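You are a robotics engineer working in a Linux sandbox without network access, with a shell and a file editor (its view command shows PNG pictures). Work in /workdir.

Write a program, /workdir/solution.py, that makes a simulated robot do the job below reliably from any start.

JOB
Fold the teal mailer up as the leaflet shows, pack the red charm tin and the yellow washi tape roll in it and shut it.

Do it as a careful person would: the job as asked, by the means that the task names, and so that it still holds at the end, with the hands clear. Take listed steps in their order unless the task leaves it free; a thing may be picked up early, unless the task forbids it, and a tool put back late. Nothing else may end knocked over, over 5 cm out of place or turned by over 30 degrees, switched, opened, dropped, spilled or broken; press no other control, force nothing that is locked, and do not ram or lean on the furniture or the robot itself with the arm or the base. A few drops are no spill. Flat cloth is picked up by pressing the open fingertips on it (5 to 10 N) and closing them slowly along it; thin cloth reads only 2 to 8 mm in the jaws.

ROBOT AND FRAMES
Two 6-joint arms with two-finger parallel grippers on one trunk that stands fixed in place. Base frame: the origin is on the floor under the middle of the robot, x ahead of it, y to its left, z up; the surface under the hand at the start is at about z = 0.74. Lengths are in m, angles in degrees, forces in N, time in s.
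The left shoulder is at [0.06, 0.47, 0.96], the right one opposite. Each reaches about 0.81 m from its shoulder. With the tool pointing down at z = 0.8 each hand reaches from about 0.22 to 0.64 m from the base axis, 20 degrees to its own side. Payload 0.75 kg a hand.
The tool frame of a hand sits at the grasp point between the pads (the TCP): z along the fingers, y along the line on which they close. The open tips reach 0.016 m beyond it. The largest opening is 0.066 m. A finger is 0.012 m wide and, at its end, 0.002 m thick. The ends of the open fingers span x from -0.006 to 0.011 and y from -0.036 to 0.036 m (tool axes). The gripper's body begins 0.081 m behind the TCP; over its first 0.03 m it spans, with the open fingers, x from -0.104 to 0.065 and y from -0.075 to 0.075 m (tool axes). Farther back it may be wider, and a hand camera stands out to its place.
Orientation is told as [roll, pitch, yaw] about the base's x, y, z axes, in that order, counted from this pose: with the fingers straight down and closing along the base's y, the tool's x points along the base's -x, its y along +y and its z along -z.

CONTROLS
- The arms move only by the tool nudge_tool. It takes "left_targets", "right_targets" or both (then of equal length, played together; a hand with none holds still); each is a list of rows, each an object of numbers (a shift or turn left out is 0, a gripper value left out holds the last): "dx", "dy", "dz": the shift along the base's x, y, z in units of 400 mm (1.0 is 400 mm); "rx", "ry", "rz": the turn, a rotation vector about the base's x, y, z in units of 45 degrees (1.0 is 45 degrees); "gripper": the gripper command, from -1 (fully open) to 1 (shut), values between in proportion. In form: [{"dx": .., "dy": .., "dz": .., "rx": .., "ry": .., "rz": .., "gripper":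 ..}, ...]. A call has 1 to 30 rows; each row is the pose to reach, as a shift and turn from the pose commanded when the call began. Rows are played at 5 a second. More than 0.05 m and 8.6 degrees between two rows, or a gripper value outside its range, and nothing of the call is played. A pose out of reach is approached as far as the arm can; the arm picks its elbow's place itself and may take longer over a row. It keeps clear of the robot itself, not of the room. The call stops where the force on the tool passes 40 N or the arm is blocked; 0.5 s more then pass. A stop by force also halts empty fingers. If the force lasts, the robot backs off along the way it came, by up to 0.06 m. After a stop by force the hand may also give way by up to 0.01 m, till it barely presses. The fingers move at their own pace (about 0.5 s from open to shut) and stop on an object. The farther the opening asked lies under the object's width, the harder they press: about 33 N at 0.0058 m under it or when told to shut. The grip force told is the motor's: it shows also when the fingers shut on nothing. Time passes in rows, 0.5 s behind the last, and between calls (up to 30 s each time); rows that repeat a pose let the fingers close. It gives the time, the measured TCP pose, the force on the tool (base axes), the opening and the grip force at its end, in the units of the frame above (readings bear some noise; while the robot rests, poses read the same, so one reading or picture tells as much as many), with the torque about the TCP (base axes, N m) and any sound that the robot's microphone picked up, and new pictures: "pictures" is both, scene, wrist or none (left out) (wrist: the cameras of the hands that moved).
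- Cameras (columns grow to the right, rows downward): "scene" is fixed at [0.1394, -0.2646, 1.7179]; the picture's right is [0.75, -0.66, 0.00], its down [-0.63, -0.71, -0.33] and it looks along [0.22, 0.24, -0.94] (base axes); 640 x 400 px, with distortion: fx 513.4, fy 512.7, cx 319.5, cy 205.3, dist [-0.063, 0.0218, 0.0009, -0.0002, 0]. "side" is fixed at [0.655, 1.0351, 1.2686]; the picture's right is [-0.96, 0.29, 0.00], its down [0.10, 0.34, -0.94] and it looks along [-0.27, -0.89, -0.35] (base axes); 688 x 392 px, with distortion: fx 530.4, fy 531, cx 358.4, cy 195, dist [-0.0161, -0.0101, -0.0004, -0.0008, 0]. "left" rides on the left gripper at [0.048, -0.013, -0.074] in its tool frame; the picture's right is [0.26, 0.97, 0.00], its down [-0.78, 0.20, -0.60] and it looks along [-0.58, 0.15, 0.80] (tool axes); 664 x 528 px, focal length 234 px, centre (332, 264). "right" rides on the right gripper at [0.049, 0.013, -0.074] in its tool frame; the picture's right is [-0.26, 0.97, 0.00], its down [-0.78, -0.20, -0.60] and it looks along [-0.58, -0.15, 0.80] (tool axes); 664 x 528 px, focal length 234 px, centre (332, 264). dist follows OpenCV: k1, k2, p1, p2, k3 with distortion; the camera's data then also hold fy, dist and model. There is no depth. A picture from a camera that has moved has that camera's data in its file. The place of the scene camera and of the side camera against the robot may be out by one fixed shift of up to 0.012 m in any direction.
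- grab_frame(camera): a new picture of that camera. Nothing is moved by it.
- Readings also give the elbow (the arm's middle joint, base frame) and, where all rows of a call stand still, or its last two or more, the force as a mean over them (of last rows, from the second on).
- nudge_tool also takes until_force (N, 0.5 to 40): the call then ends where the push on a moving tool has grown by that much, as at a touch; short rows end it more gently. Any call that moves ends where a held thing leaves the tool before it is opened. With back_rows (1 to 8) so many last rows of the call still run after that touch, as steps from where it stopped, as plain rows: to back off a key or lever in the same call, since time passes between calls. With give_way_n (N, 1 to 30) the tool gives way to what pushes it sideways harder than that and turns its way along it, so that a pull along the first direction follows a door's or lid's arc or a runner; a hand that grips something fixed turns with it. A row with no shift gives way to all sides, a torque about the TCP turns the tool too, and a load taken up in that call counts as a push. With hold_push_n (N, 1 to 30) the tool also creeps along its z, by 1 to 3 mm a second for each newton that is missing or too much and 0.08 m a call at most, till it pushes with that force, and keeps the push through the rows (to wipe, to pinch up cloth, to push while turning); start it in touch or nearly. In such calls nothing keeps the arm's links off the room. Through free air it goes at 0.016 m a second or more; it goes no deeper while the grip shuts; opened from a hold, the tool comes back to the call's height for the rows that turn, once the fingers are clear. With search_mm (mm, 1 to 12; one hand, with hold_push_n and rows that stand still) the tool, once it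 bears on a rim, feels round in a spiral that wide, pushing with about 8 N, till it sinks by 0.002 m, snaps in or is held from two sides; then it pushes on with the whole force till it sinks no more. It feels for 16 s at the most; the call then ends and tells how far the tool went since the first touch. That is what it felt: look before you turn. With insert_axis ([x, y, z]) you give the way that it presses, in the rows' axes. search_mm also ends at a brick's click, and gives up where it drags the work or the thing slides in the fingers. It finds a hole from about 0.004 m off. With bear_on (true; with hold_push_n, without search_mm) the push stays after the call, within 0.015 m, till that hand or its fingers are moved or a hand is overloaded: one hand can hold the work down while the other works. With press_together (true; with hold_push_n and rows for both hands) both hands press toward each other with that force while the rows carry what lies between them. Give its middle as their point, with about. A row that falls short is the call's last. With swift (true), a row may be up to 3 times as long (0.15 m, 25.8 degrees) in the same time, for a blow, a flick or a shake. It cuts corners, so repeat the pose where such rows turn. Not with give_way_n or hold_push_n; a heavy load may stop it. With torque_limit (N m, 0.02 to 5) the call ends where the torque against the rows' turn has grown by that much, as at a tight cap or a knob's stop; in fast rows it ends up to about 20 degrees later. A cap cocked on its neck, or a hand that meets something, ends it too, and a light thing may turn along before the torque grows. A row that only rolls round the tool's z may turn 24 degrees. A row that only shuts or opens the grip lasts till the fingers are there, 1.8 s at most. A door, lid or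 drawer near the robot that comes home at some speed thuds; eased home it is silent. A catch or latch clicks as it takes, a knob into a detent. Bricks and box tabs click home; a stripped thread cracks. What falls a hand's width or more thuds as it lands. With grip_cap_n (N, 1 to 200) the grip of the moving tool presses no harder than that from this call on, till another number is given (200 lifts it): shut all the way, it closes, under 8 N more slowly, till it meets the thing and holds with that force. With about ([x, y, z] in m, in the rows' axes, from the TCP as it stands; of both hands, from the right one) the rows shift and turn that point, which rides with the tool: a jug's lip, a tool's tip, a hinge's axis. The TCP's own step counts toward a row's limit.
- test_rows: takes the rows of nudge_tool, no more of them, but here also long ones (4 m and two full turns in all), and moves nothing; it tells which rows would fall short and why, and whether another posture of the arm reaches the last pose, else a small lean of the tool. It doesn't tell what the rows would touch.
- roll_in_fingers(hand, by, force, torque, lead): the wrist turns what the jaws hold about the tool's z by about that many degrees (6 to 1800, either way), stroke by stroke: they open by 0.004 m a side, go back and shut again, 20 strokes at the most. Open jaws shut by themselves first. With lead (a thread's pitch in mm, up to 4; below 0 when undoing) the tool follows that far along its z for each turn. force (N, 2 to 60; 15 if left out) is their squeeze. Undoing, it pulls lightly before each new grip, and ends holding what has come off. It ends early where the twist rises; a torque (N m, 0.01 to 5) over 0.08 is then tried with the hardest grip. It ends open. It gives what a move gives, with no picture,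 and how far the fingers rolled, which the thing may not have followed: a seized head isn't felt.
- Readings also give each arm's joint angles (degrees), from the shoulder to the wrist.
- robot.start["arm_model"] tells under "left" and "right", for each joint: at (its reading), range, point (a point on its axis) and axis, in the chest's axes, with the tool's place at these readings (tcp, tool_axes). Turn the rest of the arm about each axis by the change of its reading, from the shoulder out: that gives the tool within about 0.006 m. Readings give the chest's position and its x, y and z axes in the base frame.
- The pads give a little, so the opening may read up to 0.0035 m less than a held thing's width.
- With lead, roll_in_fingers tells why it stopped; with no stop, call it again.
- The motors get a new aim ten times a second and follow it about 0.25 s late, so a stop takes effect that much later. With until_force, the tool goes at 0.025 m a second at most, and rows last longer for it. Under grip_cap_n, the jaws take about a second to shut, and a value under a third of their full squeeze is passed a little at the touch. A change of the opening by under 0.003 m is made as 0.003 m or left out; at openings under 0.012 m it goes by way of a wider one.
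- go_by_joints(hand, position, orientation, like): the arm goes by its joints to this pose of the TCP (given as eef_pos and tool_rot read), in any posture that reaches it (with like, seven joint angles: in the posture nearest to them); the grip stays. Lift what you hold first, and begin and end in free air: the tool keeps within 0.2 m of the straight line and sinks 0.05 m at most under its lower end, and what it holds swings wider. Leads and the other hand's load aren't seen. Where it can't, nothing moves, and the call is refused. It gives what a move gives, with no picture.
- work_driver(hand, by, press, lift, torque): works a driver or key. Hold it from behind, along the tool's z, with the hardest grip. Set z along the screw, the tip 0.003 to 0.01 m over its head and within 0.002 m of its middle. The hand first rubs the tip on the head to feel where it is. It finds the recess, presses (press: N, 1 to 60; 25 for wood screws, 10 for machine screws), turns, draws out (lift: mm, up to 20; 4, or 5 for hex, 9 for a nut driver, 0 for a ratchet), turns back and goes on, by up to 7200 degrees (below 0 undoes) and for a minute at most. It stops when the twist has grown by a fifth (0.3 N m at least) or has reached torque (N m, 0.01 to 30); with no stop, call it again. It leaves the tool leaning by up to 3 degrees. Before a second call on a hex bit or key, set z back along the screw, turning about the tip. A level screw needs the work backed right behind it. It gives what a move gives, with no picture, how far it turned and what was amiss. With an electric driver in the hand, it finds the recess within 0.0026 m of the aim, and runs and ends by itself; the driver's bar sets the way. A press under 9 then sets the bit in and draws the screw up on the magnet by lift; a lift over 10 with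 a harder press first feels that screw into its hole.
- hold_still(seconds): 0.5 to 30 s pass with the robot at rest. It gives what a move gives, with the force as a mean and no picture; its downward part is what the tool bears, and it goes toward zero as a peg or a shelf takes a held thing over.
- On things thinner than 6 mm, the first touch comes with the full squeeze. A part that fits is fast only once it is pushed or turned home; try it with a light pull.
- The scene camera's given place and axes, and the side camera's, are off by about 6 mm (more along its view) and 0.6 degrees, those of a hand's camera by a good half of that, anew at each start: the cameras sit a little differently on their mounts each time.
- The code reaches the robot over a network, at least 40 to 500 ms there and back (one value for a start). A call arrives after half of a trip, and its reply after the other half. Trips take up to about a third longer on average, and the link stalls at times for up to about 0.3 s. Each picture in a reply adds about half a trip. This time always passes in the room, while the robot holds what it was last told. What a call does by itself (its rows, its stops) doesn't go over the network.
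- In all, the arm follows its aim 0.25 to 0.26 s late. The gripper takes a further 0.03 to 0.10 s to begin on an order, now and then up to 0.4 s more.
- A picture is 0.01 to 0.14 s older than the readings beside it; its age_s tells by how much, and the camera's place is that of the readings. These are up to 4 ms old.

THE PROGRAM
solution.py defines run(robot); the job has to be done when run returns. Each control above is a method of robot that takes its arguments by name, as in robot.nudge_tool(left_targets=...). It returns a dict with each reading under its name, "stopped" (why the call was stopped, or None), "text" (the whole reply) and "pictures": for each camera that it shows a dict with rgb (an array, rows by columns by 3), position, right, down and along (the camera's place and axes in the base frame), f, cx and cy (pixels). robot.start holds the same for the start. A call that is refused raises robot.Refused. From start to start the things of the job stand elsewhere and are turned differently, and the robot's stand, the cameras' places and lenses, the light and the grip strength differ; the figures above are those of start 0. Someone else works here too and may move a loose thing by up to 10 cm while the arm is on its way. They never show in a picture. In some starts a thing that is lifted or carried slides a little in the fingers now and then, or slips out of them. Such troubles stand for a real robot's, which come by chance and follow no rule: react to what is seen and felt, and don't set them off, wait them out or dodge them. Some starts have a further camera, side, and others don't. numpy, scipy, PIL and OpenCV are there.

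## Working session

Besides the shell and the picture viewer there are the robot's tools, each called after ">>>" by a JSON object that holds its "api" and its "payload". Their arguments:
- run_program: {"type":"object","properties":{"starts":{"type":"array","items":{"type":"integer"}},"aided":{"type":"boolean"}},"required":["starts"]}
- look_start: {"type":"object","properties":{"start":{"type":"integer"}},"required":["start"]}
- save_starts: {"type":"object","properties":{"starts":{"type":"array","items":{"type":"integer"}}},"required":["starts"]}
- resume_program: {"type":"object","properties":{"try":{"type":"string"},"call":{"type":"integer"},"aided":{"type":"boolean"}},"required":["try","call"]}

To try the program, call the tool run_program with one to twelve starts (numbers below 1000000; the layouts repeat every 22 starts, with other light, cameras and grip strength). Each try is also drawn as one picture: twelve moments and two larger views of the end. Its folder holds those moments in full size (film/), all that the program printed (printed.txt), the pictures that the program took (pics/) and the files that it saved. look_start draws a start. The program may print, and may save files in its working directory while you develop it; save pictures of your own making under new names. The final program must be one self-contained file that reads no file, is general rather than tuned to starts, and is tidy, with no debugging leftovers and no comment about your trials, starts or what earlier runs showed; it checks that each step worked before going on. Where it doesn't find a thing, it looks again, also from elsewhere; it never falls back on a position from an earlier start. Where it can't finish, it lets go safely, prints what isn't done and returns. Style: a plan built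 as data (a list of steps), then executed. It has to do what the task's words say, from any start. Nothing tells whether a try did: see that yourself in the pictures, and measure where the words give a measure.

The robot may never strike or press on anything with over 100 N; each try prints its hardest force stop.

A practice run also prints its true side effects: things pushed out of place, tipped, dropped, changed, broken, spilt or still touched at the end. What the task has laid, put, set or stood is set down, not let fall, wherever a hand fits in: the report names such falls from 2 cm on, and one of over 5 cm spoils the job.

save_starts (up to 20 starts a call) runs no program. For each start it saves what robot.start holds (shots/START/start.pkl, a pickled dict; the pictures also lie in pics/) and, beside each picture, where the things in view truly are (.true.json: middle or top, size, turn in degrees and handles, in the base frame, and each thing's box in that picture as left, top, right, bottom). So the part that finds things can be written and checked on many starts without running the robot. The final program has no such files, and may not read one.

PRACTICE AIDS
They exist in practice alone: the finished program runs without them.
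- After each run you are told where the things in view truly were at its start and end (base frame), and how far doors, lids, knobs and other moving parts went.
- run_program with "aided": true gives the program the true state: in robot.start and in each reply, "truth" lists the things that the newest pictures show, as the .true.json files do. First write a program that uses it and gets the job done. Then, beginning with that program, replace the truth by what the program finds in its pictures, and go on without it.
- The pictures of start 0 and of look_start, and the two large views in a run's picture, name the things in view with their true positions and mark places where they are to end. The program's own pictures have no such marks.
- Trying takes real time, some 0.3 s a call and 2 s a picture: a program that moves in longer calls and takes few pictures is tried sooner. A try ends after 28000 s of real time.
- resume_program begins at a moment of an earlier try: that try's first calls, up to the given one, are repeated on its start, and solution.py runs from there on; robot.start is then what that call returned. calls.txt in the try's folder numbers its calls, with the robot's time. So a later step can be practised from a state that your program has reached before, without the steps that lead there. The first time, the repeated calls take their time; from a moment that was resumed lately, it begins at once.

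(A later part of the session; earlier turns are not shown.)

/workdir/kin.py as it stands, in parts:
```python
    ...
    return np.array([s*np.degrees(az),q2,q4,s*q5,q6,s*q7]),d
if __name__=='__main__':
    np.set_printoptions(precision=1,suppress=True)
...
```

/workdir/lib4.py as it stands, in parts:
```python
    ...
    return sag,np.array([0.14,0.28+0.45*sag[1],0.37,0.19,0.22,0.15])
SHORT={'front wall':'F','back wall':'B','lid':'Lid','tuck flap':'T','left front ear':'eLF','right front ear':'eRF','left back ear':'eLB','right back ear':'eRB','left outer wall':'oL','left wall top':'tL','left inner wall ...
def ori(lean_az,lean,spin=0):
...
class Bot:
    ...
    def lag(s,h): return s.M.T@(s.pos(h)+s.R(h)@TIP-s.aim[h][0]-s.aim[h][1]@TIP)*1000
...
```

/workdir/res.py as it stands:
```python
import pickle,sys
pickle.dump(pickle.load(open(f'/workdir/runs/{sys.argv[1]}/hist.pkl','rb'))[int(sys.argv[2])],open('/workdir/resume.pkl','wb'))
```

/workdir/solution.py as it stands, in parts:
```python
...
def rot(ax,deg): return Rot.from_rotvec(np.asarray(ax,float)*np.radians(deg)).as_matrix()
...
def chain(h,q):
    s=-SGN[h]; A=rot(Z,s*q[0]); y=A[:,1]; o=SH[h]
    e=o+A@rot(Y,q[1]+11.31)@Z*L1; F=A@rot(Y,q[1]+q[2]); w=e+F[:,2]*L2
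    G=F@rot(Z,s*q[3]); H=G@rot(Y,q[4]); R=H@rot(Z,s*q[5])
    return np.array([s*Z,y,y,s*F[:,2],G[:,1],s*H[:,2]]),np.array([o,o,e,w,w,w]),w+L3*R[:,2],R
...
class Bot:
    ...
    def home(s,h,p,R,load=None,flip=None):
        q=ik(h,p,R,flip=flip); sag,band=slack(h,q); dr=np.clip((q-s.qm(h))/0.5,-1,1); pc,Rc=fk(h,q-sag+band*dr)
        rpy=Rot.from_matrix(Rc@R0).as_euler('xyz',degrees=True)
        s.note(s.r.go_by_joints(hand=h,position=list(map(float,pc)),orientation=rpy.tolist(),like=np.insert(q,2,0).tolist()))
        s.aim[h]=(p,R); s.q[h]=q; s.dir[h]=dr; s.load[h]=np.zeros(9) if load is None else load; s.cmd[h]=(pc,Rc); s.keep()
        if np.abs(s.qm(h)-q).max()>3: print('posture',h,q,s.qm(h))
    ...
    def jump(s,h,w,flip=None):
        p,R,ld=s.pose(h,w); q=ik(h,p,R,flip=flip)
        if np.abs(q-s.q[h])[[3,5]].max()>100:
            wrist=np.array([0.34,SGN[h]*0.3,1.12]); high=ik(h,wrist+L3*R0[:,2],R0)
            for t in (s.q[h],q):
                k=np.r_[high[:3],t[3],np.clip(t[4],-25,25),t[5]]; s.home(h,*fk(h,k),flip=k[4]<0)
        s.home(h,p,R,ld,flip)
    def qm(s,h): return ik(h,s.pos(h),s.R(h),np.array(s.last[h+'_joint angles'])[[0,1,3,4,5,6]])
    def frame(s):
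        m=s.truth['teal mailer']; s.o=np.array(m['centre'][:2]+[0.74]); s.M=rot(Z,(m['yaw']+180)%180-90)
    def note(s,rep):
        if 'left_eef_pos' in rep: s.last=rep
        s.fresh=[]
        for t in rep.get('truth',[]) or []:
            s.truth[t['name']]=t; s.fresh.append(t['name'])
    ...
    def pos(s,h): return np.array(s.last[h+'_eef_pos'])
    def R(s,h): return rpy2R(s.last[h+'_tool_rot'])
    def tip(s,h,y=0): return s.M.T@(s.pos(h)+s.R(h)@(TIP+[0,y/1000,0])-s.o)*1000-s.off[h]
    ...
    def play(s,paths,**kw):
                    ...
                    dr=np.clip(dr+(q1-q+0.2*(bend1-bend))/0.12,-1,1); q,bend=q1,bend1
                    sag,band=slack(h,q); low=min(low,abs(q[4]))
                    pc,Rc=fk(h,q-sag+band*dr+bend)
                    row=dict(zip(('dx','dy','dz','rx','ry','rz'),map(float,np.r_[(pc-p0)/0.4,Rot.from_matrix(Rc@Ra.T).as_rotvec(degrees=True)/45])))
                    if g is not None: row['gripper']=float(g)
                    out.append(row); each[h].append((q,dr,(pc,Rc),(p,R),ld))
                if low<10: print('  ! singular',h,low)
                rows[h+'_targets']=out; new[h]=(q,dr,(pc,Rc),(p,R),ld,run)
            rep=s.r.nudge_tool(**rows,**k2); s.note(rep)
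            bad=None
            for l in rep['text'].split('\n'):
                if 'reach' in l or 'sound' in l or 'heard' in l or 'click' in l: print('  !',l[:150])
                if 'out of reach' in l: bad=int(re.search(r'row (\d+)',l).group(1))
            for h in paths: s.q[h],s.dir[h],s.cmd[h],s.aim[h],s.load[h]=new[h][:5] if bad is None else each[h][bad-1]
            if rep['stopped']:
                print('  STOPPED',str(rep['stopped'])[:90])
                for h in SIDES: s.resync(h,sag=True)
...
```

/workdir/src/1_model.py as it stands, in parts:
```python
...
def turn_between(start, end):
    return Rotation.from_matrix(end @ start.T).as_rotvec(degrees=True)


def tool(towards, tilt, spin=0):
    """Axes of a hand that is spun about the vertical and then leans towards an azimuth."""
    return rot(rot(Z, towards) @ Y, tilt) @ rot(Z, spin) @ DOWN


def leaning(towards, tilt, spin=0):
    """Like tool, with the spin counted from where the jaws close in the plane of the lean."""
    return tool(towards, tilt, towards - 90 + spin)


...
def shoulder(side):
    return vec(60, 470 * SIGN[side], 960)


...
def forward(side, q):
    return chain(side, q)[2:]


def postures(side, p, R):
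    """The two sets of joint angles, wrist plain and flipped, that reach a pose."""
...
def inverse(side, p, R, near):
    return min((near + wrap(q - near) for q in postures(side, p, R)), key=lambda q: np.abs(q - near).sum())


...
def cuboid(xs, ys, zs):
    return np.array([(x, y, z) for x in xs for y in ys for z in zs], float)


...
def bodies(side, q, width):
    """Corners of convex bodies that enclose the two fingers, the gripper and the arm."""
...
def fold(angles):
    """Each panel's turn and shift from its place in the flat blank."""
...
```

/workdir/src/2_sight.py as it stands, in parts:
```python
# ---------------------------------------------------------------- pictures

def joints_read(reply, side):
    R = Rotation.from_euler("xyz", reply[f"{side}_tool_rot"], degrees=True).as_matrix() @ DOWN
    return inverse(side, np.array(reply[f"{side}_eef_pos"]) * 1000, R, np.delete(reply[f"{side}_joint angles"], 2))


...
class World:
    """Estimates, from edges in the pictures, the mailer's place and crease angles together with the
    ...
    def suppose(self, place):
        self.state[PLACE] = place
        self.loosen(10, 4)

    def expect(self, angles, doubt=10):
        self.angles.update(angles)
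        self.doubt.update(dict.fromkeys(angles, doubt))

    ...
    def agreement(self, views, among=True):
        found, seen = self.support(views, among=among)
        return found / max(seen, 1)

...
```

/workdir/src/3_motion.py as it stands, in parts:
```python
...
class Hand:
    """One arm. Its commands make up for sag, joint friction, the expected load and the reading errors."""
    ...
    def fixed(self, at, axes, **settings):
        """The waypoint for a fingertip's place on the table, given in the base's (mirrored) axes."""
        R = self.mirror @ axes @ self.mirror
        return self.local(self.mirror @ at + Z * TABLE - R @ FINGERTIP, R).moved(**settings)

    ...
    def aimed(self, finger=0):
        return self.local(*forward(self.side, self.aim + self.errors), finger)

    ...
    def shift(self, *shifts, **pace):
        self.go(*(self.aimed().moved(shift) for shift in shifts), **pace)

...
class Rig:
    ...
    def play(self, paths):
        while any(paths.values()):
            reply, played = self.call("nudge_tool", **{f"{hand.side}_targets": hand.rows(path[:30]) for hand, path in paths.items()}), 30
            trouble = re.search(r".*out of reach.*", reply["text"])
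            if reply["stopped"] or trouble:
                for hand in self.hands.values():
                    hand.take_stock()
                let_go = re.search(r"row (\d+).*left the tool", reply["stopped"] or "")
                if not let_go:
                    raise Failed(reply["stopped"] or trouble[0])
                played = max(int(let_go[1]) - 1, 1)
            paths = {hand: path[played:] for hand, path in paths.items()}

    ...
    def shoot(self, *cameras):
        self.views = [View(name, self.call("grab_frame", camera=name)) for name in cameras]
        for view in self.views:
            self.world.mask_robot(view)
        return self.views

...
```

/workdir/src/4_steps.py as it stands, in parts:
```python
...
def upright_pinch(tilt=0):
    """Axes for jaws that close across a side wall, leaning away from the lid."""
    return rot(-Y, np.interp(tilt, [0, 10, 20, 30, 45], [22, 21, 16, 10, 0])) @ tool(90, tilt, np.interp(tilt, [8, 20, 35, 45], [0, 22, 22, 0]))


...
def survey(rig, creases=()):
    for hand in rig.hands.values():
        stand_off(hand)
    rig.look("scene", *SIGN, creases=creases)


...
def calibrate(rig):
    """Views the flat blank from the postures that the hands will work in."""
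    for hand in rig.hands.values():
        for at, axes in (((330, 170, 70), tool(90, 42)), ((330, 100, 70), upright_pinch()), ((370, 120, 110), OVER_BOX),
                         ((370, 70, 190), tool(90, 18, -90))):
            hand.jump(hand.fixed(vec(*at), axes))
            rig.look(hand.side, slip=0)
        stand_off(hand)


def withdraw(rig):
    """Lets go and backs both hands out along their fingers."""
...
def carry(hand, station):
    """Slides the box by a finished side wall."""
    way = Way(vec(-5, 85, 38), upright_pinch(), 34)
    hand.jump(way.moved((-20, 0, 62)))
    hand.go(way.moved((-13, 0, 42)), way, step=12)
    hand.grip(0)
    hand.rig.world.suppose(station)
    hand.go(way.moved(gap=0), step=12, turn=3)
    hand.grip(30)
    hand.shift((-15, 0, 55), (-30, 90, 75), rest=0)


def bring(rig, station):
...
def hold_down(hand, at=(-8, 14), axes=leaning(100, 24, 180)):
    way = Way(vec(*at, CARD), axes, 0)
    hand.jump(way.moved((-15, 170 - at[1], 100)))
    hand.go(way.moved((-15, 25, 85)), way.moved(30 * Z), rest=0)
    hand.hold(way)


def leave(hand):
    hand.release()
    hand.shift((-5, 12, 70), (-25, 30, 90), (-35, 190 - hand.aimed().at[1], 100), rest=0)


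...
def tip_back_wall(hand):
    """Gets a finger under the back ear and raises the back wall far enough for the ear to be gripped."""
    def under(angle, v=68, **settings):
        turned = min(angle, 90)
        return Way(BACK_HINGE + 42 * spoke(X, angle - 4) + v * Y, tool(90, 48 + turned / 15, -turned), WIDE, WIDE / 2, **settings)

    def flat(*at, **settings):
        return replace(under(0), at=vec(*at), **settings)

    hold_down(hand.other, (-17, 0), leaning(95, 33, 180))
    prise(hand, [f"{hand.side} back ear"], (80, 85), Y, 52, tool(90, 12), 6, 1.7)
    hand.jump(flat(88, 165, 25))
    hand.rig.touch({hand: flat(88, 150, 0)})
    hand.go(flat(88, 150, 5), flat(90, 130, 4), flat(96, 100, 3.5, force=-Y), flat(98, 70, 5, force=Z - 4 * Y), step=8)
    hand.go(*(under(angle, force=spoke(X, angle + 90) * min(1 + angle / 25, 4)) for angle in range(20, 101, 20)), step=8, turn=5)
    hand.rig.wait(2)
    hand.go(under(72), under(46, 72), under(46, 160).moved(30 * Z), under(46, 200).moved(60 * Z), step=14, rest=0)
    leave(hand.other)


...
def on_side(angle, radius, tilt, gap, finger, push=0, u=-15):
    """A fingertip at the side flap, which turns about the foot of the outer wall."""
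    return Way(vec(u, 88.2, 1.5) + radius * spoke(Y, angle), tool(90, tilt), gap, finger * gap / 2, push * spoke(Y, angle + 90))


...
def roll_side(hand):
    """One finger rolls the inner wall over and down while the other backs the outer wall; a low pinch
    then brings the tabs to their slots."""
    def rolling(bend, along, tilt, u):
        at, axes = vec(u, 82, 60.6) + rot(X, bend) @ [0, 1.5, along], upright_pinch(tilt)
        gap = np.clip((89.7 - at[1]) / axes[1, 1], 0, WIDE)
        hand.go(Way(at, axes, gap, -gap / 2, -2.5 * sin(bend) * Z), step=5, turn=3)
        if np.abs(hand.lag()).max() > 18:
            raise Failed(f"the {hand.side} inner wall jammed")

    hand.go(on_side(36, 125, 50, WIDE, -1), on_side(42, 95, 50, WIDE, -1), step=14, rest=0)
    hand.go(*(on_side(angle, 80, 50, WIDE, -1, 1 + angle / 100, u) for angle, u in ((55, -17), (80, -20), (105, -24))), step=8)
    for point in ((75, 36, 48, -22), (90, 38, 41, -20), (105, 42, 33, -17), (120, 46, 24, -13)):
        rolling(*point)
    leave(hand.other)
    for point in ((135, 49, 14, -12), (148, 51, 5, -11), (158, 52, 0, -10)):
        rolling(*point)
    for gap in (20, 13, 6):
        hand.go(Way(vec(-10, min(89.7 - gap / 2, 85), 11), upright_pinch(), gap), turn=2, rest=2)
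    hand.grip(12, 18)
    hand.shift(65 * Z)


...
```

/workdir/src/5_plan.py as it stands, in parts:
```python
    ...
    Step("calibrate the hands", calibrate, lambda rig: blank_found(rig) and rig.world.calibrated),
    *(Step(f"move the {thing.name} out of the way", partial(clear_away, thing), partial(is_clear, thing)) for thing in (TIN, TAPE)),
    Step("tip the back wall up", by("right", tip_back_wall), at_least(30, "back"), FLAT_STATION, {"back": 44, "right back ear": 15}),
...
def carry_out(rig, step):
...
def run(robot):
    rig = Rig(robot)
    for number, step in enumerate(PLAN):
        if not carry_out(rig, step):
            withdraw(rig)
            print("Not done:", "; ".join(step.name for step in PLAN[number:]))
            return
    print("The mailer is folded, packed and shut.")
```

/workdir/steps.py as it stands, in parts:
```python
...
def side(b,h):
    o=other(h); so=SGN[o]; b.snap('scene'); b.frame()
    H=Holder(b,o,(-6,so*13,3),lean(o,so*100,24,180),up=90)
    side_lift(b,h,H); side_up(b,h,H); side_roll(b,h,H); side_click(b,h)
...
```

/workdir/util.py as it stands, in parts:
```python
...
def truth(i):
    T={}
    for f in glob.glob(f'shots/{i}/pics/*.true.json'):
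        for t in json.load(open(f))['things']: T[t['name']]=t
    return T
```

```bash
cd /workdir; cat > build.py <<'E'
import sys,glob
s=''.join(open(f).read() for f in sorted(glob.glob('/workdir/src/[1-5]_*.py')))
for extra in sys.argv[1:]: s+='\n\n'+open('/workdir/'+extra).read()
open('/workdir/solution.py','w').write(s); compile(s,'solution.py','exec'); print(len(s.split('\n')),'lines')
E
cat > dry.py <<'E'
import glob,sys,pickle,json,inspect
exec(''.join(open(f).read() for f in sorted(glob.glob('/workdir/src/[1-5]_*.py'))))
np.set_printoptions(precision=0,suppress=True,linewidth=200)
from scipy.spatial import cKDTree
def surf(c,n=7):
    s=np.linspace(0,1,n)[:,None,None,None]; return np.unique((c[:,None]*s+c*(1-s)).reshape(-1,3).round(1),axis=0)
def parts(side,q,w):
    B=bodies(side,q,w); return [surf(b) for b in B[:6]]+[surf(b,9) for b in B[6:]]
PN=['fing','fing','rail','neck','motor','cam','upper','fore']
def panel_clear(P,world,angles):
    o,R=world.frame(); P=(P-o)@R; best=(999,'')
    for name,faces,(A,t) in zip(NAMES,SLABS,fold(angles).values()):
        d=(((P-t)@A)@faces[:,:3].T+faces[:,3]).max(1).min(); best=min(best,(d,name))
    return best
def slab_clear(P): return np.maximum(P[:,0]-180,np.maximum(P[:,2]-833,780-P[:,2])).min()
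def where():
    st=[f.function for f in inspect.stack(0)]; skip={'where','note','check','nudge_tool','go_by_joints','call','play','move','go','swing','jump','shift','grip','touch','hold','release','<lambda>','<genexpr>'}
    return '/'.join([s for s in st if s not in skip][:2][::-1])
LO=vec(-180,-105,-100,-175,-105,-175); HI=vec(180,70,150,175,126,175)
class Fake:
    class Refused(Exception): pass
    def __init__(s,start):
        s.start=start; s.q={h:joints_read(start,h) for h in SIGN}; s.w={h:66. for h in SIGN}; s.seen={}; s.after={}; s.t=0
    def reply(s):
        r={'text':'','stopped':None}
        for h in SIGN:
            p,R=forward(h,s.q[h]); r[h+'_eef_pos']=p/1000; r[h+'_tool_rot']=Rotation.from_matrix(R@DOWN).as_euler('xyz',degrees=True); r[h+'_joint angles']=np.insert(s.q[h],2,0); r[h+'_width']=s.w[h]/1000
        return r
    def note(s,kind,val,txt=''):
        k=(where(),kind)
        if k not in s.seen or val<s.seen[k][0]: s.seen[k]=(val,txt)
    def check(s,h,q,jump):
        P=parts(h,q,s.w[h]); w=s.rig.world; o=[x for x in SIGN if x!=h][0]; tag='J ' if jump else ''
        m=np.minimum(q-LO,HI-q)
        if m.min()<8: s.note(tag+h[0]+' joint',m.min(),str(q))
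        if not jump and abs(q[4])<15: s.note(h[0]+' q6',abs(q[4]))
        d=np.linalg.norm(chain(h,q)[1][3]-shoulder(h))
        if d>560: s.note(tag+h[0]+' reach',-d)
        for k in range(0 if jump else 2,6):
            d,n=panel_clear(P[k],w,w.angles)
            if not jump: d,n=max((d,n),panel_clear(P[k],w,{**w.angles,**s.after}))
            if d<(14 if jump else 6): s.note(tag+h[0]+' panel',d,PN[k]+' '+n)
            z=P[k][:,2].min()-TABLE
            if z<20: s.note(tag+h[0]+' table',z,PN[k])
        for k in range(6):
            d=slab_clear(P[k])
            if d<12: s.note(tag+h[0]+' slab',d,PN[k])
        d=cKDTree(np.vstack(P)).query(np.vstack(parts(o,s.q[o],s.w[o])))[0].min()
        if d<25: s.note(tag+'arms',d)
    def go_by_joints(s,hand,position,orientation,like):
        q=np.delete(like,2); n=int(np.abs(q-s.q[hand]).max()/12)+2
        for t in np.linspace(0,1,n)[1:]: s.check(hand,s.q[hand]*(1-t)+q*t,True)
        s.t+=1.2+np.abs(q-s.q[hand]).max()/60; s.q[hand]=q; return s.reply()
    def nudge_tool(s,**kw):
        for k,rows in kw.items():
            h=k[:-8]; a=np.array([[0]*6]+[[r[x] for x in ('dx','dy','dz','rx','ry','rz')] for r in rows])
            dp=np.linalg.norm(np.diff(a[:,:3],axis=0),axis=1).max()*400; Rs=[rot(x*45) for x in a[:,3:]]; da=max(np.linalg.norm(turn_between(x,y)) for x,y in zip(Rs,Rs[1:]))
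            if dp>45 or da>8.3: s.note('rows',-da,f'{dp:.0f}mm {da:.1f}deg')
        for i in range(len(rows)):
            for k,rows in kw.items():
                h=k[:-8]; s.q[h]=TRACE[h][i]
                if 'gripper' in rows[i]: s.w[h]=(1-rows[i]['gripper'])*33
                if i%3==2 or i==len(rows)-1: s.check(h,s.q[h],False)
        s.t+=len(rows)/5+0.8; return s.reply()
    def hold_still(s,seconds): s.t+=seconds; return s.reply()
TRACE={}; rows0=Hand.rows
def rows(self,targets):
    q=self.aim; TRACE[self.side]=[]
    for t in targets: q=inverse(self.side,t.p,t.R,q); TRACE[self.side].append(q)
    return rows0(self,targets)
Hand.rows=rows
def look(self,*cams,creases=(),slip=0): self.robot.t+=0.8*len(cams)
Rig.look=look; Rig.shoot=lambda self,*c:[None]*len(c)
AT={}
World.spot=lambda self,v,th: Sighting(1,*AT[th])
def check_held(hand,thing):
    p,R=forward(hand.side,hand.aim); AT[thing]=(tuple((p+R@(FINGERTIP+hand.mirror@Y*GRIPS[thing].offset))[:2]),0)
def dry(i,first=1,last=99,show=True):
    r=pickle.load(open(f'/workdir/shots/{i}/start.pkl','rb')); T={x['name']:x for f in glob.glob(f'/workdir/shots/{i}/pics/*.true.json') for x in json.load(open(f))['things']}
    f=Fake(r); rig=f.rig=Rig(f); m=T['teal mailer']; rig.world.state[PLACE]=*np.array(m['centre'][:2])*1000,m['yaw']+90; rig.views=[None]
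    for th in (TIN,TAPE): AT[th]=(tuple(np.array(T[th.name]['centre'][:2])*1000),T[th.name]['yaw'])
    for h in rig.hands.values(): h.jump(h.fixed(vec(320, 290, 200), tool(90, 15, -90)))
    for k,st in enumerate(PLAN[1:last],1):
        if k<first:
            rig.world.expect(st.folds)
            if st.station is not None: rig.world.suppose(st.station)
            if k==first-1: survey(rig); f.seen={}
            continue
        if 'out of the way' in st.name and st.done(rig): continue
        f.after=st.folds; t=f.t
        if st.station is not None: bring(rig,st.station)
        st.act(rig); rig.world.expect(st.folds); survey(rig)
        if show: print(k,st.name,round(f.t-t))
        for (wh,kind),(v,txt) in f.seen.items(): print('   ','' if show else i,wh.replace('dry/','').replace('<module>/',''),kind,round(v),txt)
        f.seen={}
    return f.t
if __name__=='__main__':
    print(dry(*map(int,sys.argv[1:])))
E
time OMP_NUM_THREADS=1 python3 dry.py 16
```

```text
1 calibrate the hands 38
     dry J r reach -577 
2 move the red charm tin out of the way 19
4 tip the back wall up 92
     tip_back_wall/hold_down J l joint -1 [ 43.   3. 138.  59.  25. 176.]
     tip_back_wall/hold_down l joint -32 [ 59.  21. 114.  43.  20. 207.]
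     tip_back_wall/hold_down l slab -9 motor
     tip_back_wall/hold_down l q6 15 
     tip_back_wall/prise l joint -7 [ 59.  37. 107.  67.  15. 182.]
     tip_back_wall/prise l q6 15 
     tip_back_wall/prise l slab -9 motor
     tip_back_wall l joint -7 [ 59.  37. 107.  67.  15. 182.]
     tip_back_wall l q6 15 
     tip_back_wall l slab -9 motor
     tip_back_wall r table 19 rail
     tip_back_wall/leave l joint -33 [ 59.  23. 110.  41.  21. 208.]
     tip_back_wall/leave l slab -3 motor
     survey/stand_off J l joint 7 [ 42.  -4. 143.  56.  27. 167.]
5 raise the back wall 50
     raise_back_wall r table 12 rail
6 raise the front wall 61
     raise_front_wall/hold_down l panel -1 rail lid
     raise_front_wall/hold_down l table 11 rail
     raise_front_wall/prise l panel -1 rail lid
     raise_front_wall/prise l table 11 rail
     raise_front_wall l panel -1 rail lid
     raise_front_wall l table 11 rail
     raise_front_wall arms 24 
     raise_front_wall/leave l panel -1 rail lid
     raise_front_wall/leave l table 17 rail
7 fold the right ears in 54
     fold_ears/hold_down l panel 5 rail left front ear
     fold_ears/fold_ear r table 9 rail
     fold_ears/fold_ear l panel 5 rail left front ear
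     fold_ears/fold_ear r panel -1 cam right front ear
     fold_ears l panel 5 rail left front ear
     fold_ears/leave l panel 6 rail left front ear
8 fold the left ears in 54
     fold_ears/hold_down r panel -1 rail right front ear
     fold_ears/fold_ear l table 7 rail
     fold_ears/fold_ear r panel -1 rail right front ear
     fold_ears/fold_ear l panel 2 rail left wing
     fold_ears r panel -1 rail right front ear
     fold_ears/leave r panel 1 rail right front ear
9 straighten the walls 42
     straighten_walls/hold_down r panel 0 rail right front ear
     straighten_walls r panel 0 rail right front ear
     straighten_walls arms 4 
     straighten_walls/leave r panel 1 rail right front ear
10 roll the left side wall in 89
     raise_side/hold_down r panel 0 rail right front ear
     raise_side/prise r panel 0 rail right front ear
     fold_side/raise_side r panel 0 rail right front ear
     fold_side/raise_side arms 18 
     fold_side/roll_side r panel 0 rail right front ear
     roll_side/rolling r panel 0 rail right front ear
     roll_side/rolling l panel 1 motor left wing
     roll_side/rolling arms 4 
     roll_side/leave r panel 0 rail right front ear
     roll_side/leave arms 2 
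     fold_side/seat_side l panel 3 motor left wing
11 roll the right side wall in 89
     raise_side/hold_down l panel -1 rail left front ear
     raise_side/prise l panel -1 rail left front ear
     fold_side/raise_side l panel -1 rail left front ear
     fold_side/raise_side arms 18 
     fold_side/roll_side l panel -1 rail left front ear
     roll_side/rolling l panel -1 rail left front ear
     roll_side/rolling r panel 1 motor right wing
     roll_side/rolling arms 4 
     roll_side/leave l panel 0 rail left front ear
     roll_side/leave arms 2 
     fold_side/seat_side r panel 3 motor right wing
12 pack the red charm tin 52
     bring/carry l panel -1 motor tuck
13 pack the yellow washi tape roll 26
14 crease the tuck flap 29
     crease_tuck l joint 4 [ 19.  10. 146. 125.  67. -50.]
     survey/stand_off J l joint 7 [ 21.  10. 143. 113.  64. -54.]
15 fold the left wing in 40
     fold_wing/leave r panel 0 cam tuck
16 fold the right wing in 41
     fold_wing arms 4 
     fold_wing/leave l panel 0 cam tuck
17 shut the lid 48
     shut_lid arms 13 
828.7768649942044
real	0m40.545s
user	0m40.145s
sys	0m0.180s
```

```bash
cd /workdir; grep -n -A22 "def hand" model.py | head -60; cat opt.py | head -40
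```

```text
exec(open('/workdir/model.py').read()); exec(open('/workdir/steps.py').read())
def margin(hands,ang,C,h,skip=(),fw=3.0):
    """smallest clearance of hand h (finger clearances count fw-fold), with posture penalties"""
    D,Q=clear(hands,ang,C); m=[]
    for (a,b),d in D.items():
        if not (a[0]==h[0] or b[:2]==h[0]+'.'): continue
        if a[2]=='f':
            if b in skip or b=='base': continue
            m.append((d*fw if '.' not in b else d,a,b))
        else: m.append((d,a,b))
    q,d=Q[h]
    m+=[((0.585-d)*1000,'reach',''),((abs(q[4])-8)*2.5,'sing',''),((110-abs(q[4]))*2,'q6',''),((178-abs(q[5]))*2,'q7',''),((178-abs(q[3]))*2,'q5','')]
    return min(m)
def search(f,lo,hi,n=150,it=200,seed=0,top=3):
    r=np.random.default_rng(seed); lo=np.array(lo,float); hi=np.array(hi,float)
    P=sorted(((f(x),x) for x in lo+(hi-lo)*r.random((n,len(lo)))),key=lambda t:-t[0][0])[:top]
    for v,x in P:
        s=0.12
        for i in range(it//top):
            y=np.clip(x+(hi-lo)*s*r.standard_normal(len(lo)),lo,hi); w=f(y)
            if w[0]>v[0]: v,x=w,y
            else: s=max(s*0.96,0.01)
        print(np.round(x),'%.0f'%v[0],v[1:])
```

```bash
cd /workdir; sed -n 1,200p model.py | grep -v "^ *#" | cut -c1-260 | tail -42
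```

```text
    P=np.vstack([out,g]); return np.c_[P,np.full(len(P),1.5)]
PTS={n:fill(p[3]) for n,p in PAN.items()}
def bx(x0,x1,y0,y1,z0,z1): return np.array([[x,y,z] for x in (x0,x1) for y in (y0,y1) for z in (z0,z1)],float)
from functools import lru_cache
@lru_cache(None)
def parts(h,w):
    P={}
    for s in (1,-1):
        a=w/2
        P['f+' if s>0 else 'f-']=np.array([[x,s*y,16] for x in (-3,7) for y in (a,a+2)]+[[x,s*y,-60] for x in (-34,20) for y in (a+7,a+33)]+[[x,s*y,-80] for x in (-25,20) for y in (a+7,a+33)],float)
    P['rail']=bx(-22,22,-75,75,-100,-78); P['motor']=bx(-28,28,-25,25,-215,-81); P['block']=bx(-108,-40,-23,23,-148,-98)
    y=-13*SGN[h]; P['cam']=bx(25,65,y-10,y+10,-92,-68)
    out={}
    for n,V in P.items():
        H=ConvexHull(V); S=np.vstack([V[a]+(V[b]-V[a])*np.linspace(0,1,12)[:,None] for t in H.simplices for a,b in ((t[0],t[1]),(t[1],t[2]),(t[0],t[2]))])
        out[n]=(np.unique(np.round(H.equations,4),axis=0),np.unique(np.round(S),axis=0))
    return out
def tcp(w): return w['p']-w['R']@(TIP*1000+[0,w['y'],0])
def width(w): return int(round((1-w['g'])*33))
def dist(E,P): return (P@E[:,:3].T+E[:,3]).max(1).min()
def clear(hands,ang,C=(350,0)):
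    """all clearances (mm) and arm postures"""
    T=frames(ang); D={}; Q={}; o=np.array([C[0],C[1],740.]); M=rot(Z,C[2] if len(C)>2 else 0)
    for h,w in hands.items():
        p=tcp(w); R=w['R']; q=ik(h,(M@p+o)/1000,M@R); Q[h]=(q,np.linalg.norm((M@p+o)/1000-L3*M@R[:,2]-SH[h]))
        for n,(E,S) in parts(h,width(w)).items():
            S=S@R.T+p
            if n[0]!='f': D[h[0]+'.'+n,'table']=S[:,2].min()
            D[h[0]+'.'+n,'slab']=np.maximum(S@M[0]+C[0]-180,S[:,2]-93).min()
            for k,(A,t) in T.items(): D[h[0]+'.'+n,k]=dist(E,(PTS[k]@A.T+t-p)@R)-1.5
            if h=='left' and 'right' in hands:
                v=hands['right']
                for k,(E2,S2) in parts('right',width(v)).items():
                    D['l.'+n,'r.'+k]=min(dist(E2,(S-tcp(v))@v['R']),dist(E,(S2@v['R'].T+tcp(v)-p)@R))
    return D,Q
def report(tag,hands,ang,C=(350,0),lim=10,skip=()):
    D,Q=clear(hands,ang,C)
    s=' '.join(f'{a}/{b}={d:.0f}' for (a,b),d in sorted(D.items(),key=lambda x:x[1]) if d<lim and not (a[2]=='f' and b=='base') and b not in skip)
    print(tag,'|',' '.join(f"{h[0]}:d{d*1000:.0f} q2={q[1]:.0f} w{q[3]:.0f},{q[4]:.0f},{q[5]:.0f}" for h,(q,d) in Q.items()),'|',s)
def lean(h,az,tilt,spin=0):
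    """rail in the plane of the lean when spin=0"""
    return ori(az,tilt,(az-90*SGN[h]+180)%360-180+spin)
```

```bash
cd /workdir; python3 - <<'E'
s=open('dry.py').read()
a=s.index('def parts('); b=s.index("PN=[")
s=s[:a]+'''from functools import lru_cache
@lru_cache(None)
def shape(side,w):
    a=w/2; y=-13*SIGN[side]
    F=[np.vstack([cuboid((-3,7),(s*a,s*(a+2)),(16,)),cuboid((-30,20),(s*(a+7),s*(a+33)),(-60,-80))]) for s in (1,-1)]
    return [surf(b) for b in F+[cuboid((-22,22),(-75,75),(-100,-78)),cuboid((-28,28),(-25,25),(-215,-81)),cuboid((-108,-40),(-23,23),(-148,-98)),cuboid((25,65),(y-10,y+10),(-92,-68))]]
def parts(side,q,w):
    p,R=forward(side,q); return [b@R.T+p for b in shape(side,round(w))]+[surf(b,7) for b in bodies(side,q,w)[6:]]
'''+s[b:]
s=s.replace("if d<25: s.note(tag+'arms',d)","if d<20: s.note(tag+'arms',d)").replace("if z<20:","if z<15:")
open('dry.py','w').write(s)
E
cat > t.py <<'E'
__name__='x'; exec(open('dry.py').read())
w=World(); w.suppose(vec(292,5,0)); res=[]
for az in (80,95,110):
  for tilt in (15,25,34):
    for spin in range(-180,180,20):
      for u,v in ((-17,0),(-17,30),(0,30),(-30,30)):
        R=leaning(az,tilt,spin); p=vec(292+u,5+v,743)-R@FINGERTIP; q=postures('left',p,R)[0]
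        if abs(q[4])<18 or abs(q[5])>160: continue
        P=np.vstack(parts('left',q,0)[2:6])[::3]
        m=[(slab_clear(P),'slab')]+[panel_clear(P,w,{**w.angles,'back':B}) for B in (85,97)]
        res.append((min(m),az,tilt,spin,u,v,q))
for r in sorted(res,key=lambda r:-r[0][0])[:14]: print(round(r[0][0]),r[0][1],*r[1:])
E
time OMP_NUM_THREADS=1 python3 t.py
```

```text
19 left wing 95 15 -160 -30 30 [  63.   35.  102.   11.   30. -101.]
14 slab 110 15 -180 -30 30 [ 65.  35. 103.   3.  28. -98.]
12 left wing 95 15 -180 -30 30 [  63.   35.  102.   11.   30. -121.]
11 lid 110 15 -180 -17 0 [ 65.  39.  94.   2.  32. -97.]
11 left wing 110 15 -180 -17 30 [  63.   35.  101.    4.   29. -100.]
9 lid 80 15 -140 -30 30 [  61.   36.  100.   17.   34. -102.]
9 left wing 95 25 -160 -17 0 [  61.   37.  101.   29.   21. -119.]
9 left wing 95 25 -160 -17 30 [  59.   34.  108.   36.   18. -128.]
7 left wing 80 15 -160 -30 30 [  61.   36.  100.   17.   34. -122.]
7 slab 95 15 160 -30 30 [  63.   35.  102.   11.   30. -142.]
7 slab 110 15 160 -30 30 [  65.   35.  103.    3.   28. -118.]
6 left wing 95 25 -100 -17 30 [ 59.  34. 108.  35.  19. -67.]
6 lid 95 25 -100 -17 0 [ 61.  37. 101.  28.  21. -59.]
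6 lid 95 15 -160 -17 0 [ 63.  40.  93.  10.  34. -99.]
real	0m2.528s
user	0m2.432s
sys	0m0.076s
```

```bash
cd /workdir; python3 - <<'E'
s=open('src/4_steps.py').read()
s=s.replace("hold_down(hand.other, (-17, 0), leaning(95, 33, 180))","hold_down(hand.other, (-25, 20), leaning(98, 15, -163))")
s=s.replace("hand.shift((-5, 12, 70), (-25, 30, 90), (-35, 190 - hand.aimed().at[1], 100), rest=0)","hand.shift((-10, 5, 35), (-25, 20, 70), (-30, 200 - hand.aimed().at[1], 85), rest=0)")
s=s.replace("way = Way(vec(-5, 85, 38), upright_pinch(), 34)","way = Way(vec(-14, 85, 38), upright_pinch(), 34)")
s=s.replace("((370, 70, 190), tool(90, 18, -90))","((350, 80, 170), tool(90, 18, -90))")
open('src/4_steps.py','w').write(s)
E
(OMP_NUM_THREADS=1 python3 dry.py 16 > v/dry16.txt &
cat > t.py <<'E'
__name__='x'; exec(open('dry.py').read())
PLAN[4].act=lambda rig:None; PLAN[4].folds={}
for i in range(22): dry(i,1,5,False)
E
OMP_NUM_THREADS=1 python3 t.py | head -50; wait); cat v/dry16.txt
```

```text
    1 dry J l reach -574 
    2 dry J l reach -575 
    5 dry J r reach -585 
    7 dry J r reach -569 
    16 dry J r reach -577 
1 calibrate the hands 37
     dry J r reach -577 
2 move the red charm tin out of the way 19
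4 tip the back wall up 85
5 raise the back wall 50
6 raise the front wall 61
     raise_front_wall/hold_down l panel 5 motor left wing
7 fold the right ears in 54
8 fold the left ears in 54
9 straighten the walls 42
     straighten_walls arms 19 
10 roll the left side wall in 89
     roll_side/rolling l panel 2 motor left wing
     roll_side/leave arms 20 
     fold_side/seat_side l panel 4 motor left wing
11 roll the right side wall in 89
     raise_side/hold_down l panel 6 rail left top
     raise_side/prise l panel 6 rail left top
     fold_side/raise_side l panel 6 rail left top
     fold_side/roll_side l panel 6 rail left top
     roll_side/rolling l panel 6 rail left top
     roll_side/rolling r panel 2 motor right wing
     roll_side/leave arms 20 
     fold_side/seat_side r panel 4 motor right wing
12 pack the red charm tin 52
     bring/carry l panel 0 motor tuck
13 pack the yellow washi tape roll 26
14 crease the tuck flap 29
     crease_tuck l joint 4 [ 19.  10. 146. 125.  67. -50.]
     survey/stand_off J l joint 7 [ 21.  10. 143. 113.  64. -54.]
15 fold the left wing in 40
16 fold the right wing in 41
17 shut the lid 48
821.0216859090045
```

```bash
cd /workdir; grep -h "tuck(b" e3*.py; python3 -c "
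import pickle;r=pickle.load(open('shots/0/start.pkl','rb'));a=r['arm_model']['left'];print([j['range'] for j in (a['joints'] if 'joints' in a else a) if isinstance(j,dict)] or a)"
cat > dev.py <<'E'
# ---- development hooks
import os, pickle, inspect, time, glob
np.set_printoptions(precision=0, suppress=True, linewidth=250)
SH = {'front': 'F', 'back': 'B', 'lid': 'Lid', 'tuck': 'T'}
for _s in SIGN:
    _c = _s[0].upper()
    SH.update({f'{_s} front ear': f'e{_c}F', f'{_s} back ear': f'e{_c}B', f'{_s} outer': f'o{_c}', f'{_s} top': f't{_c}', f'{_s} inner': f'i{_c}', f'{_s} wing': f'w{_c}'})
LONG = {n: 'teal mailer ' + {'front': 'front wall', 'back': 'back wall', 'tuck': 'tuck flap'}.get(n, n.replace('outer', 'outer wall').replace('inner', 'inner wall').replace('top', 'wall top').replace('wing', 'lid wing')) for n in SH}
class D: n = 0; truth = {}; shown = {}; looks = []; step = 0; guard = False; stop = 99; fresh = set()
def log(*a):
    with open('log.txt', 'a') as f: print(*a, file=f)
def I(v): return ','.join(f'{x:.0f}' for x in np.round(v) + 0)
def true_place():
    m = D.truth.get('teal mailer')
    return None if m is None else np.r_[np.array(m['centre'][:2]) * 1000, (m['yaw'] + 180) % 180 - 90]
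def true_angles(fresh=False): return {n: D.truth[LONG[n]]['now'] for n in SH if LONG[n] in (D.fresh if fresh else D.truth)}
def caller():
    skip = {'caller', 'dev_call', 'play', 'move', 'go', 'swing', 'shift', '<lambda>', '<genexpr>', '<listcomp>', 'wait'}
    out = []; f = inspect.currentframe()
    while f and len(out) < 2:
        if f.f_code.co_name not in skip: out.append(f.f_code.co_name)
        f = f.f_back
    return '/'.join(out[::-1])
_call = Rig.call
def dev_call(self, control, **kw):
    D.n += 1
    try: r = _call(self, control, **kw)
    except Exception as e:
        log(D.n, 'REFUSED', control, caller(), str(e)[:300]); raise
    D.fresh = {t['name'] for t in r.get('truth') or []}; D.truth.update({t['name']: t for t in r.get('truth') or []})
    if control != 'grab_frame':
        ch = {n: a for n, a in true_angles().items() if abs(a - D.shown.get(n, 0)) > 1.5}; D.shown.update(ch)
        hs = [h for h in self.hands.values() if h.side + '_targets' in kw]
        t = ' '.join(f"{h.side[0]}:e({I(h.lag())}) w{h.width:.0f} {np.linalg.norm(r[h.side + '_wrist_force']):.0f}N" for h in hs) or kw.get('hand', '')
        tp = true_place(); m = D.truth.get('teal mailer', {})
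        log(D.n, f"{r['clock']:.0f}s", caller(), t, '|', '' if tp is None else I(tp - self.world.place), f"tilt{m['tilt']}" if m.get('tilt') else '', '|', ' '.join(f'{SH[n]}={a:.0f}' for n, a in ch.items()),
            *[l[:200] for l in r['text'].split('\n') if 'heard' in l or 'reach' in l], 'STOP ' + r['stopped'][:100] if r['stopped'] else '')
    return r
Rig.call = dev_call
_shoot = Rig.shoot
def dev_shoot(self, *cams):
    n = D.n; V = _shoot(self, *cams)
    D.last = [dict(name=v.name, n=n + 1 + i, lens={k: x for k, x in v.lens.items() if k != 'rgb'}, read={k: x for k, x in self.reply.items() if k[:5] in ('left_', 'right')}) for i, v in enumerate(V)]
    return V
Rig.shoot = dev_shoot
_look = Rig.look
def dev_look(self, *cams, creases=(), slip=4):
    before = deepcopy(self.world.__dict__); t = time.process_time(); _look(self, *cams, creases=creases, slip=slip); w = self.world
    D.looks.append(dict(before=before, views=D.last, creases=list(creases), slip=slip, truth=deepcopy(D.truth), step=D.step, after=deepcopy(w.__dict__))); pickle.dump(D.looks, open('looks.pkl', 'wb'))
    tp, ta = true_place(), true_angles(True)
    bad = {n: a for n, a in ta.items() if abs(a - w.angles[n]) > 3}
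    log(D.n, 'LOOK', ''.join(c[0] for c in cams), I(w.place), 'err', '' if tp is None else np.round(w.place - tp, 1).tolist(), 'ag', [round(float(w.agreement([v])), 2) for v in self.views], f'{time.process_time() - t:.1f}s',
        ' '.join(f'{SH[n]}={w.angles[n]:.0f}' + (f'({ta[n]:.0f})' if n in ta else '') for n in SH if n in creases or n in bad))
    if D.guard:
        for n, a in bad.items():
            if abs(a - w.angles[n]) > 6 and 'top' not in n and 'inner' not in n: w.expect({n: a}, 3); log('   GUARD', n)
Rig.look = dev_look
_spot = World.spot
def dev_spot(self, view, thing):
    s = _spot(self, view, thing); t = D.truth.get(thing.name)
    if s.likeness > 0.4: log(D.n, 'SPOT', thing.name[:3], view.name, f'{s.likeness:.2f}', I(s.place), '' if t is None else 'err ' + I(np.array(s.place) - np.array(t['centre'][:2]) * 1000))
    return s
World.spot = dev_spot
def save(rig, tag):
    st = dict(world=rig.world.__dict__, hands={s: {k: v for k, v in h.__dict__.items() if k != 'rig'} for s, h in rig.hands.items()}, n=D.n, step=D.step, truth=D.truth, reply={k: v for k, v in rig.reply.items() if k != 'pictures'})
    pickle.dump(st, open(f'state{D.n}.pkl', 'wb')); log(f'=== {D.n} {tag}')
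_survey = survey
def survey(rig, creases=()):
    _survey(rig, creases); save(rig, 'surveyed')
_print = print
def print(*a): _print(*a); log('PRINT', *a)
def load(robot):
    rig = Rig(robot); D.truth = {t['name']: t for t in robot.start.get('truth') or []}
    if robot.start['clock'] > 0:
        start = os.getcwd().split('_start')[-1]
        f = [l for l in open('/workdir/resume.txt').read().split() if f'_start{start}/' in l][-1]
        st = pickle.load(open('/workdir/runs/' + f, 'rb')); rig.world.__dict__.update(st['world']); D.n, D.step = st['n'], st['step']; D.truth = {**st['truth'], **D.truth}; rig.reply = {**st['reply'], **rig.reply}
        for s, h in st['hands'].items(): rig.hands[s].__dict__.update(h)
        rig.shoot('scene', *SIGN)
    return rig
def run(robot):
    rig = load(robot); first = D.step
    for D.step, step in list(enumerate(PLAN))[first:D.stop]:
        log(f'##### {D.step} {step.name}')
        if not carry_out(rig, step):
            withdraw(rig); print('Not done:', step.name); return
    print('finished')
E
echo "D.guard=True" > cfg.py; python3 build.py dev.py cfg.py
```

```text
    pack(b,'left','yellow washi tape roll'); pack(b,'right','red charm tin'); tuck(b,'left')
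    b=Bot(robot); tuck(b,'left')
{'at': [52.82, 20.77, 0.0, 75.07, -0.05, 85.16, 52.54], 'range': [[-175.0, 175.0], [-104.0, 70.0], [0.0, 0.0], [2.0, 178.0], [-175.0, 175.0], [-105.0, 126.0], [-175.0, 175.0]], 'point': [[0.06, 0.47, -0.048], [0.06, 0.47, 0.0], [0.06, 0.47, 0.0], [0.1579, 0.3409, 0.2594], [0.2781, 0.1823, 0.2391], [0.3383, 0.1031, 0.2289], [0.3372, 0.1046, 0.1242]], 'axis': [[0.0, 0.0, -1.0], [0.7968, 0.6043, 0.0], [0.0, 0.0, 0.0], [0.7968, 0.6043, 0.0], [-0.6011, 0.7927, 0.1017], [0.7968, 0.6042, 0.0008], [0.0099, -0.0144, 0.9998]], 'slides': [False, False, False, False, False, False, False], 'tcp': [0.3364, 0.106, 0.0292], 'tool_axes': [[-1.0, 0.0042, 0.0091], [0.0043, 0.9999, 0.0143], [-0.0091, 0.0144, -0.9999]]}
1471 lines
```

```bash
cd /workdir; sed -i 's/HI=vec(180,70,150/HI=vec(180,70,178/' dry.py; echo "D.guard=True; D.stop=7" > cfg.py; python3 build.py dev.py cfg.py
```

```text
1471 lines
```

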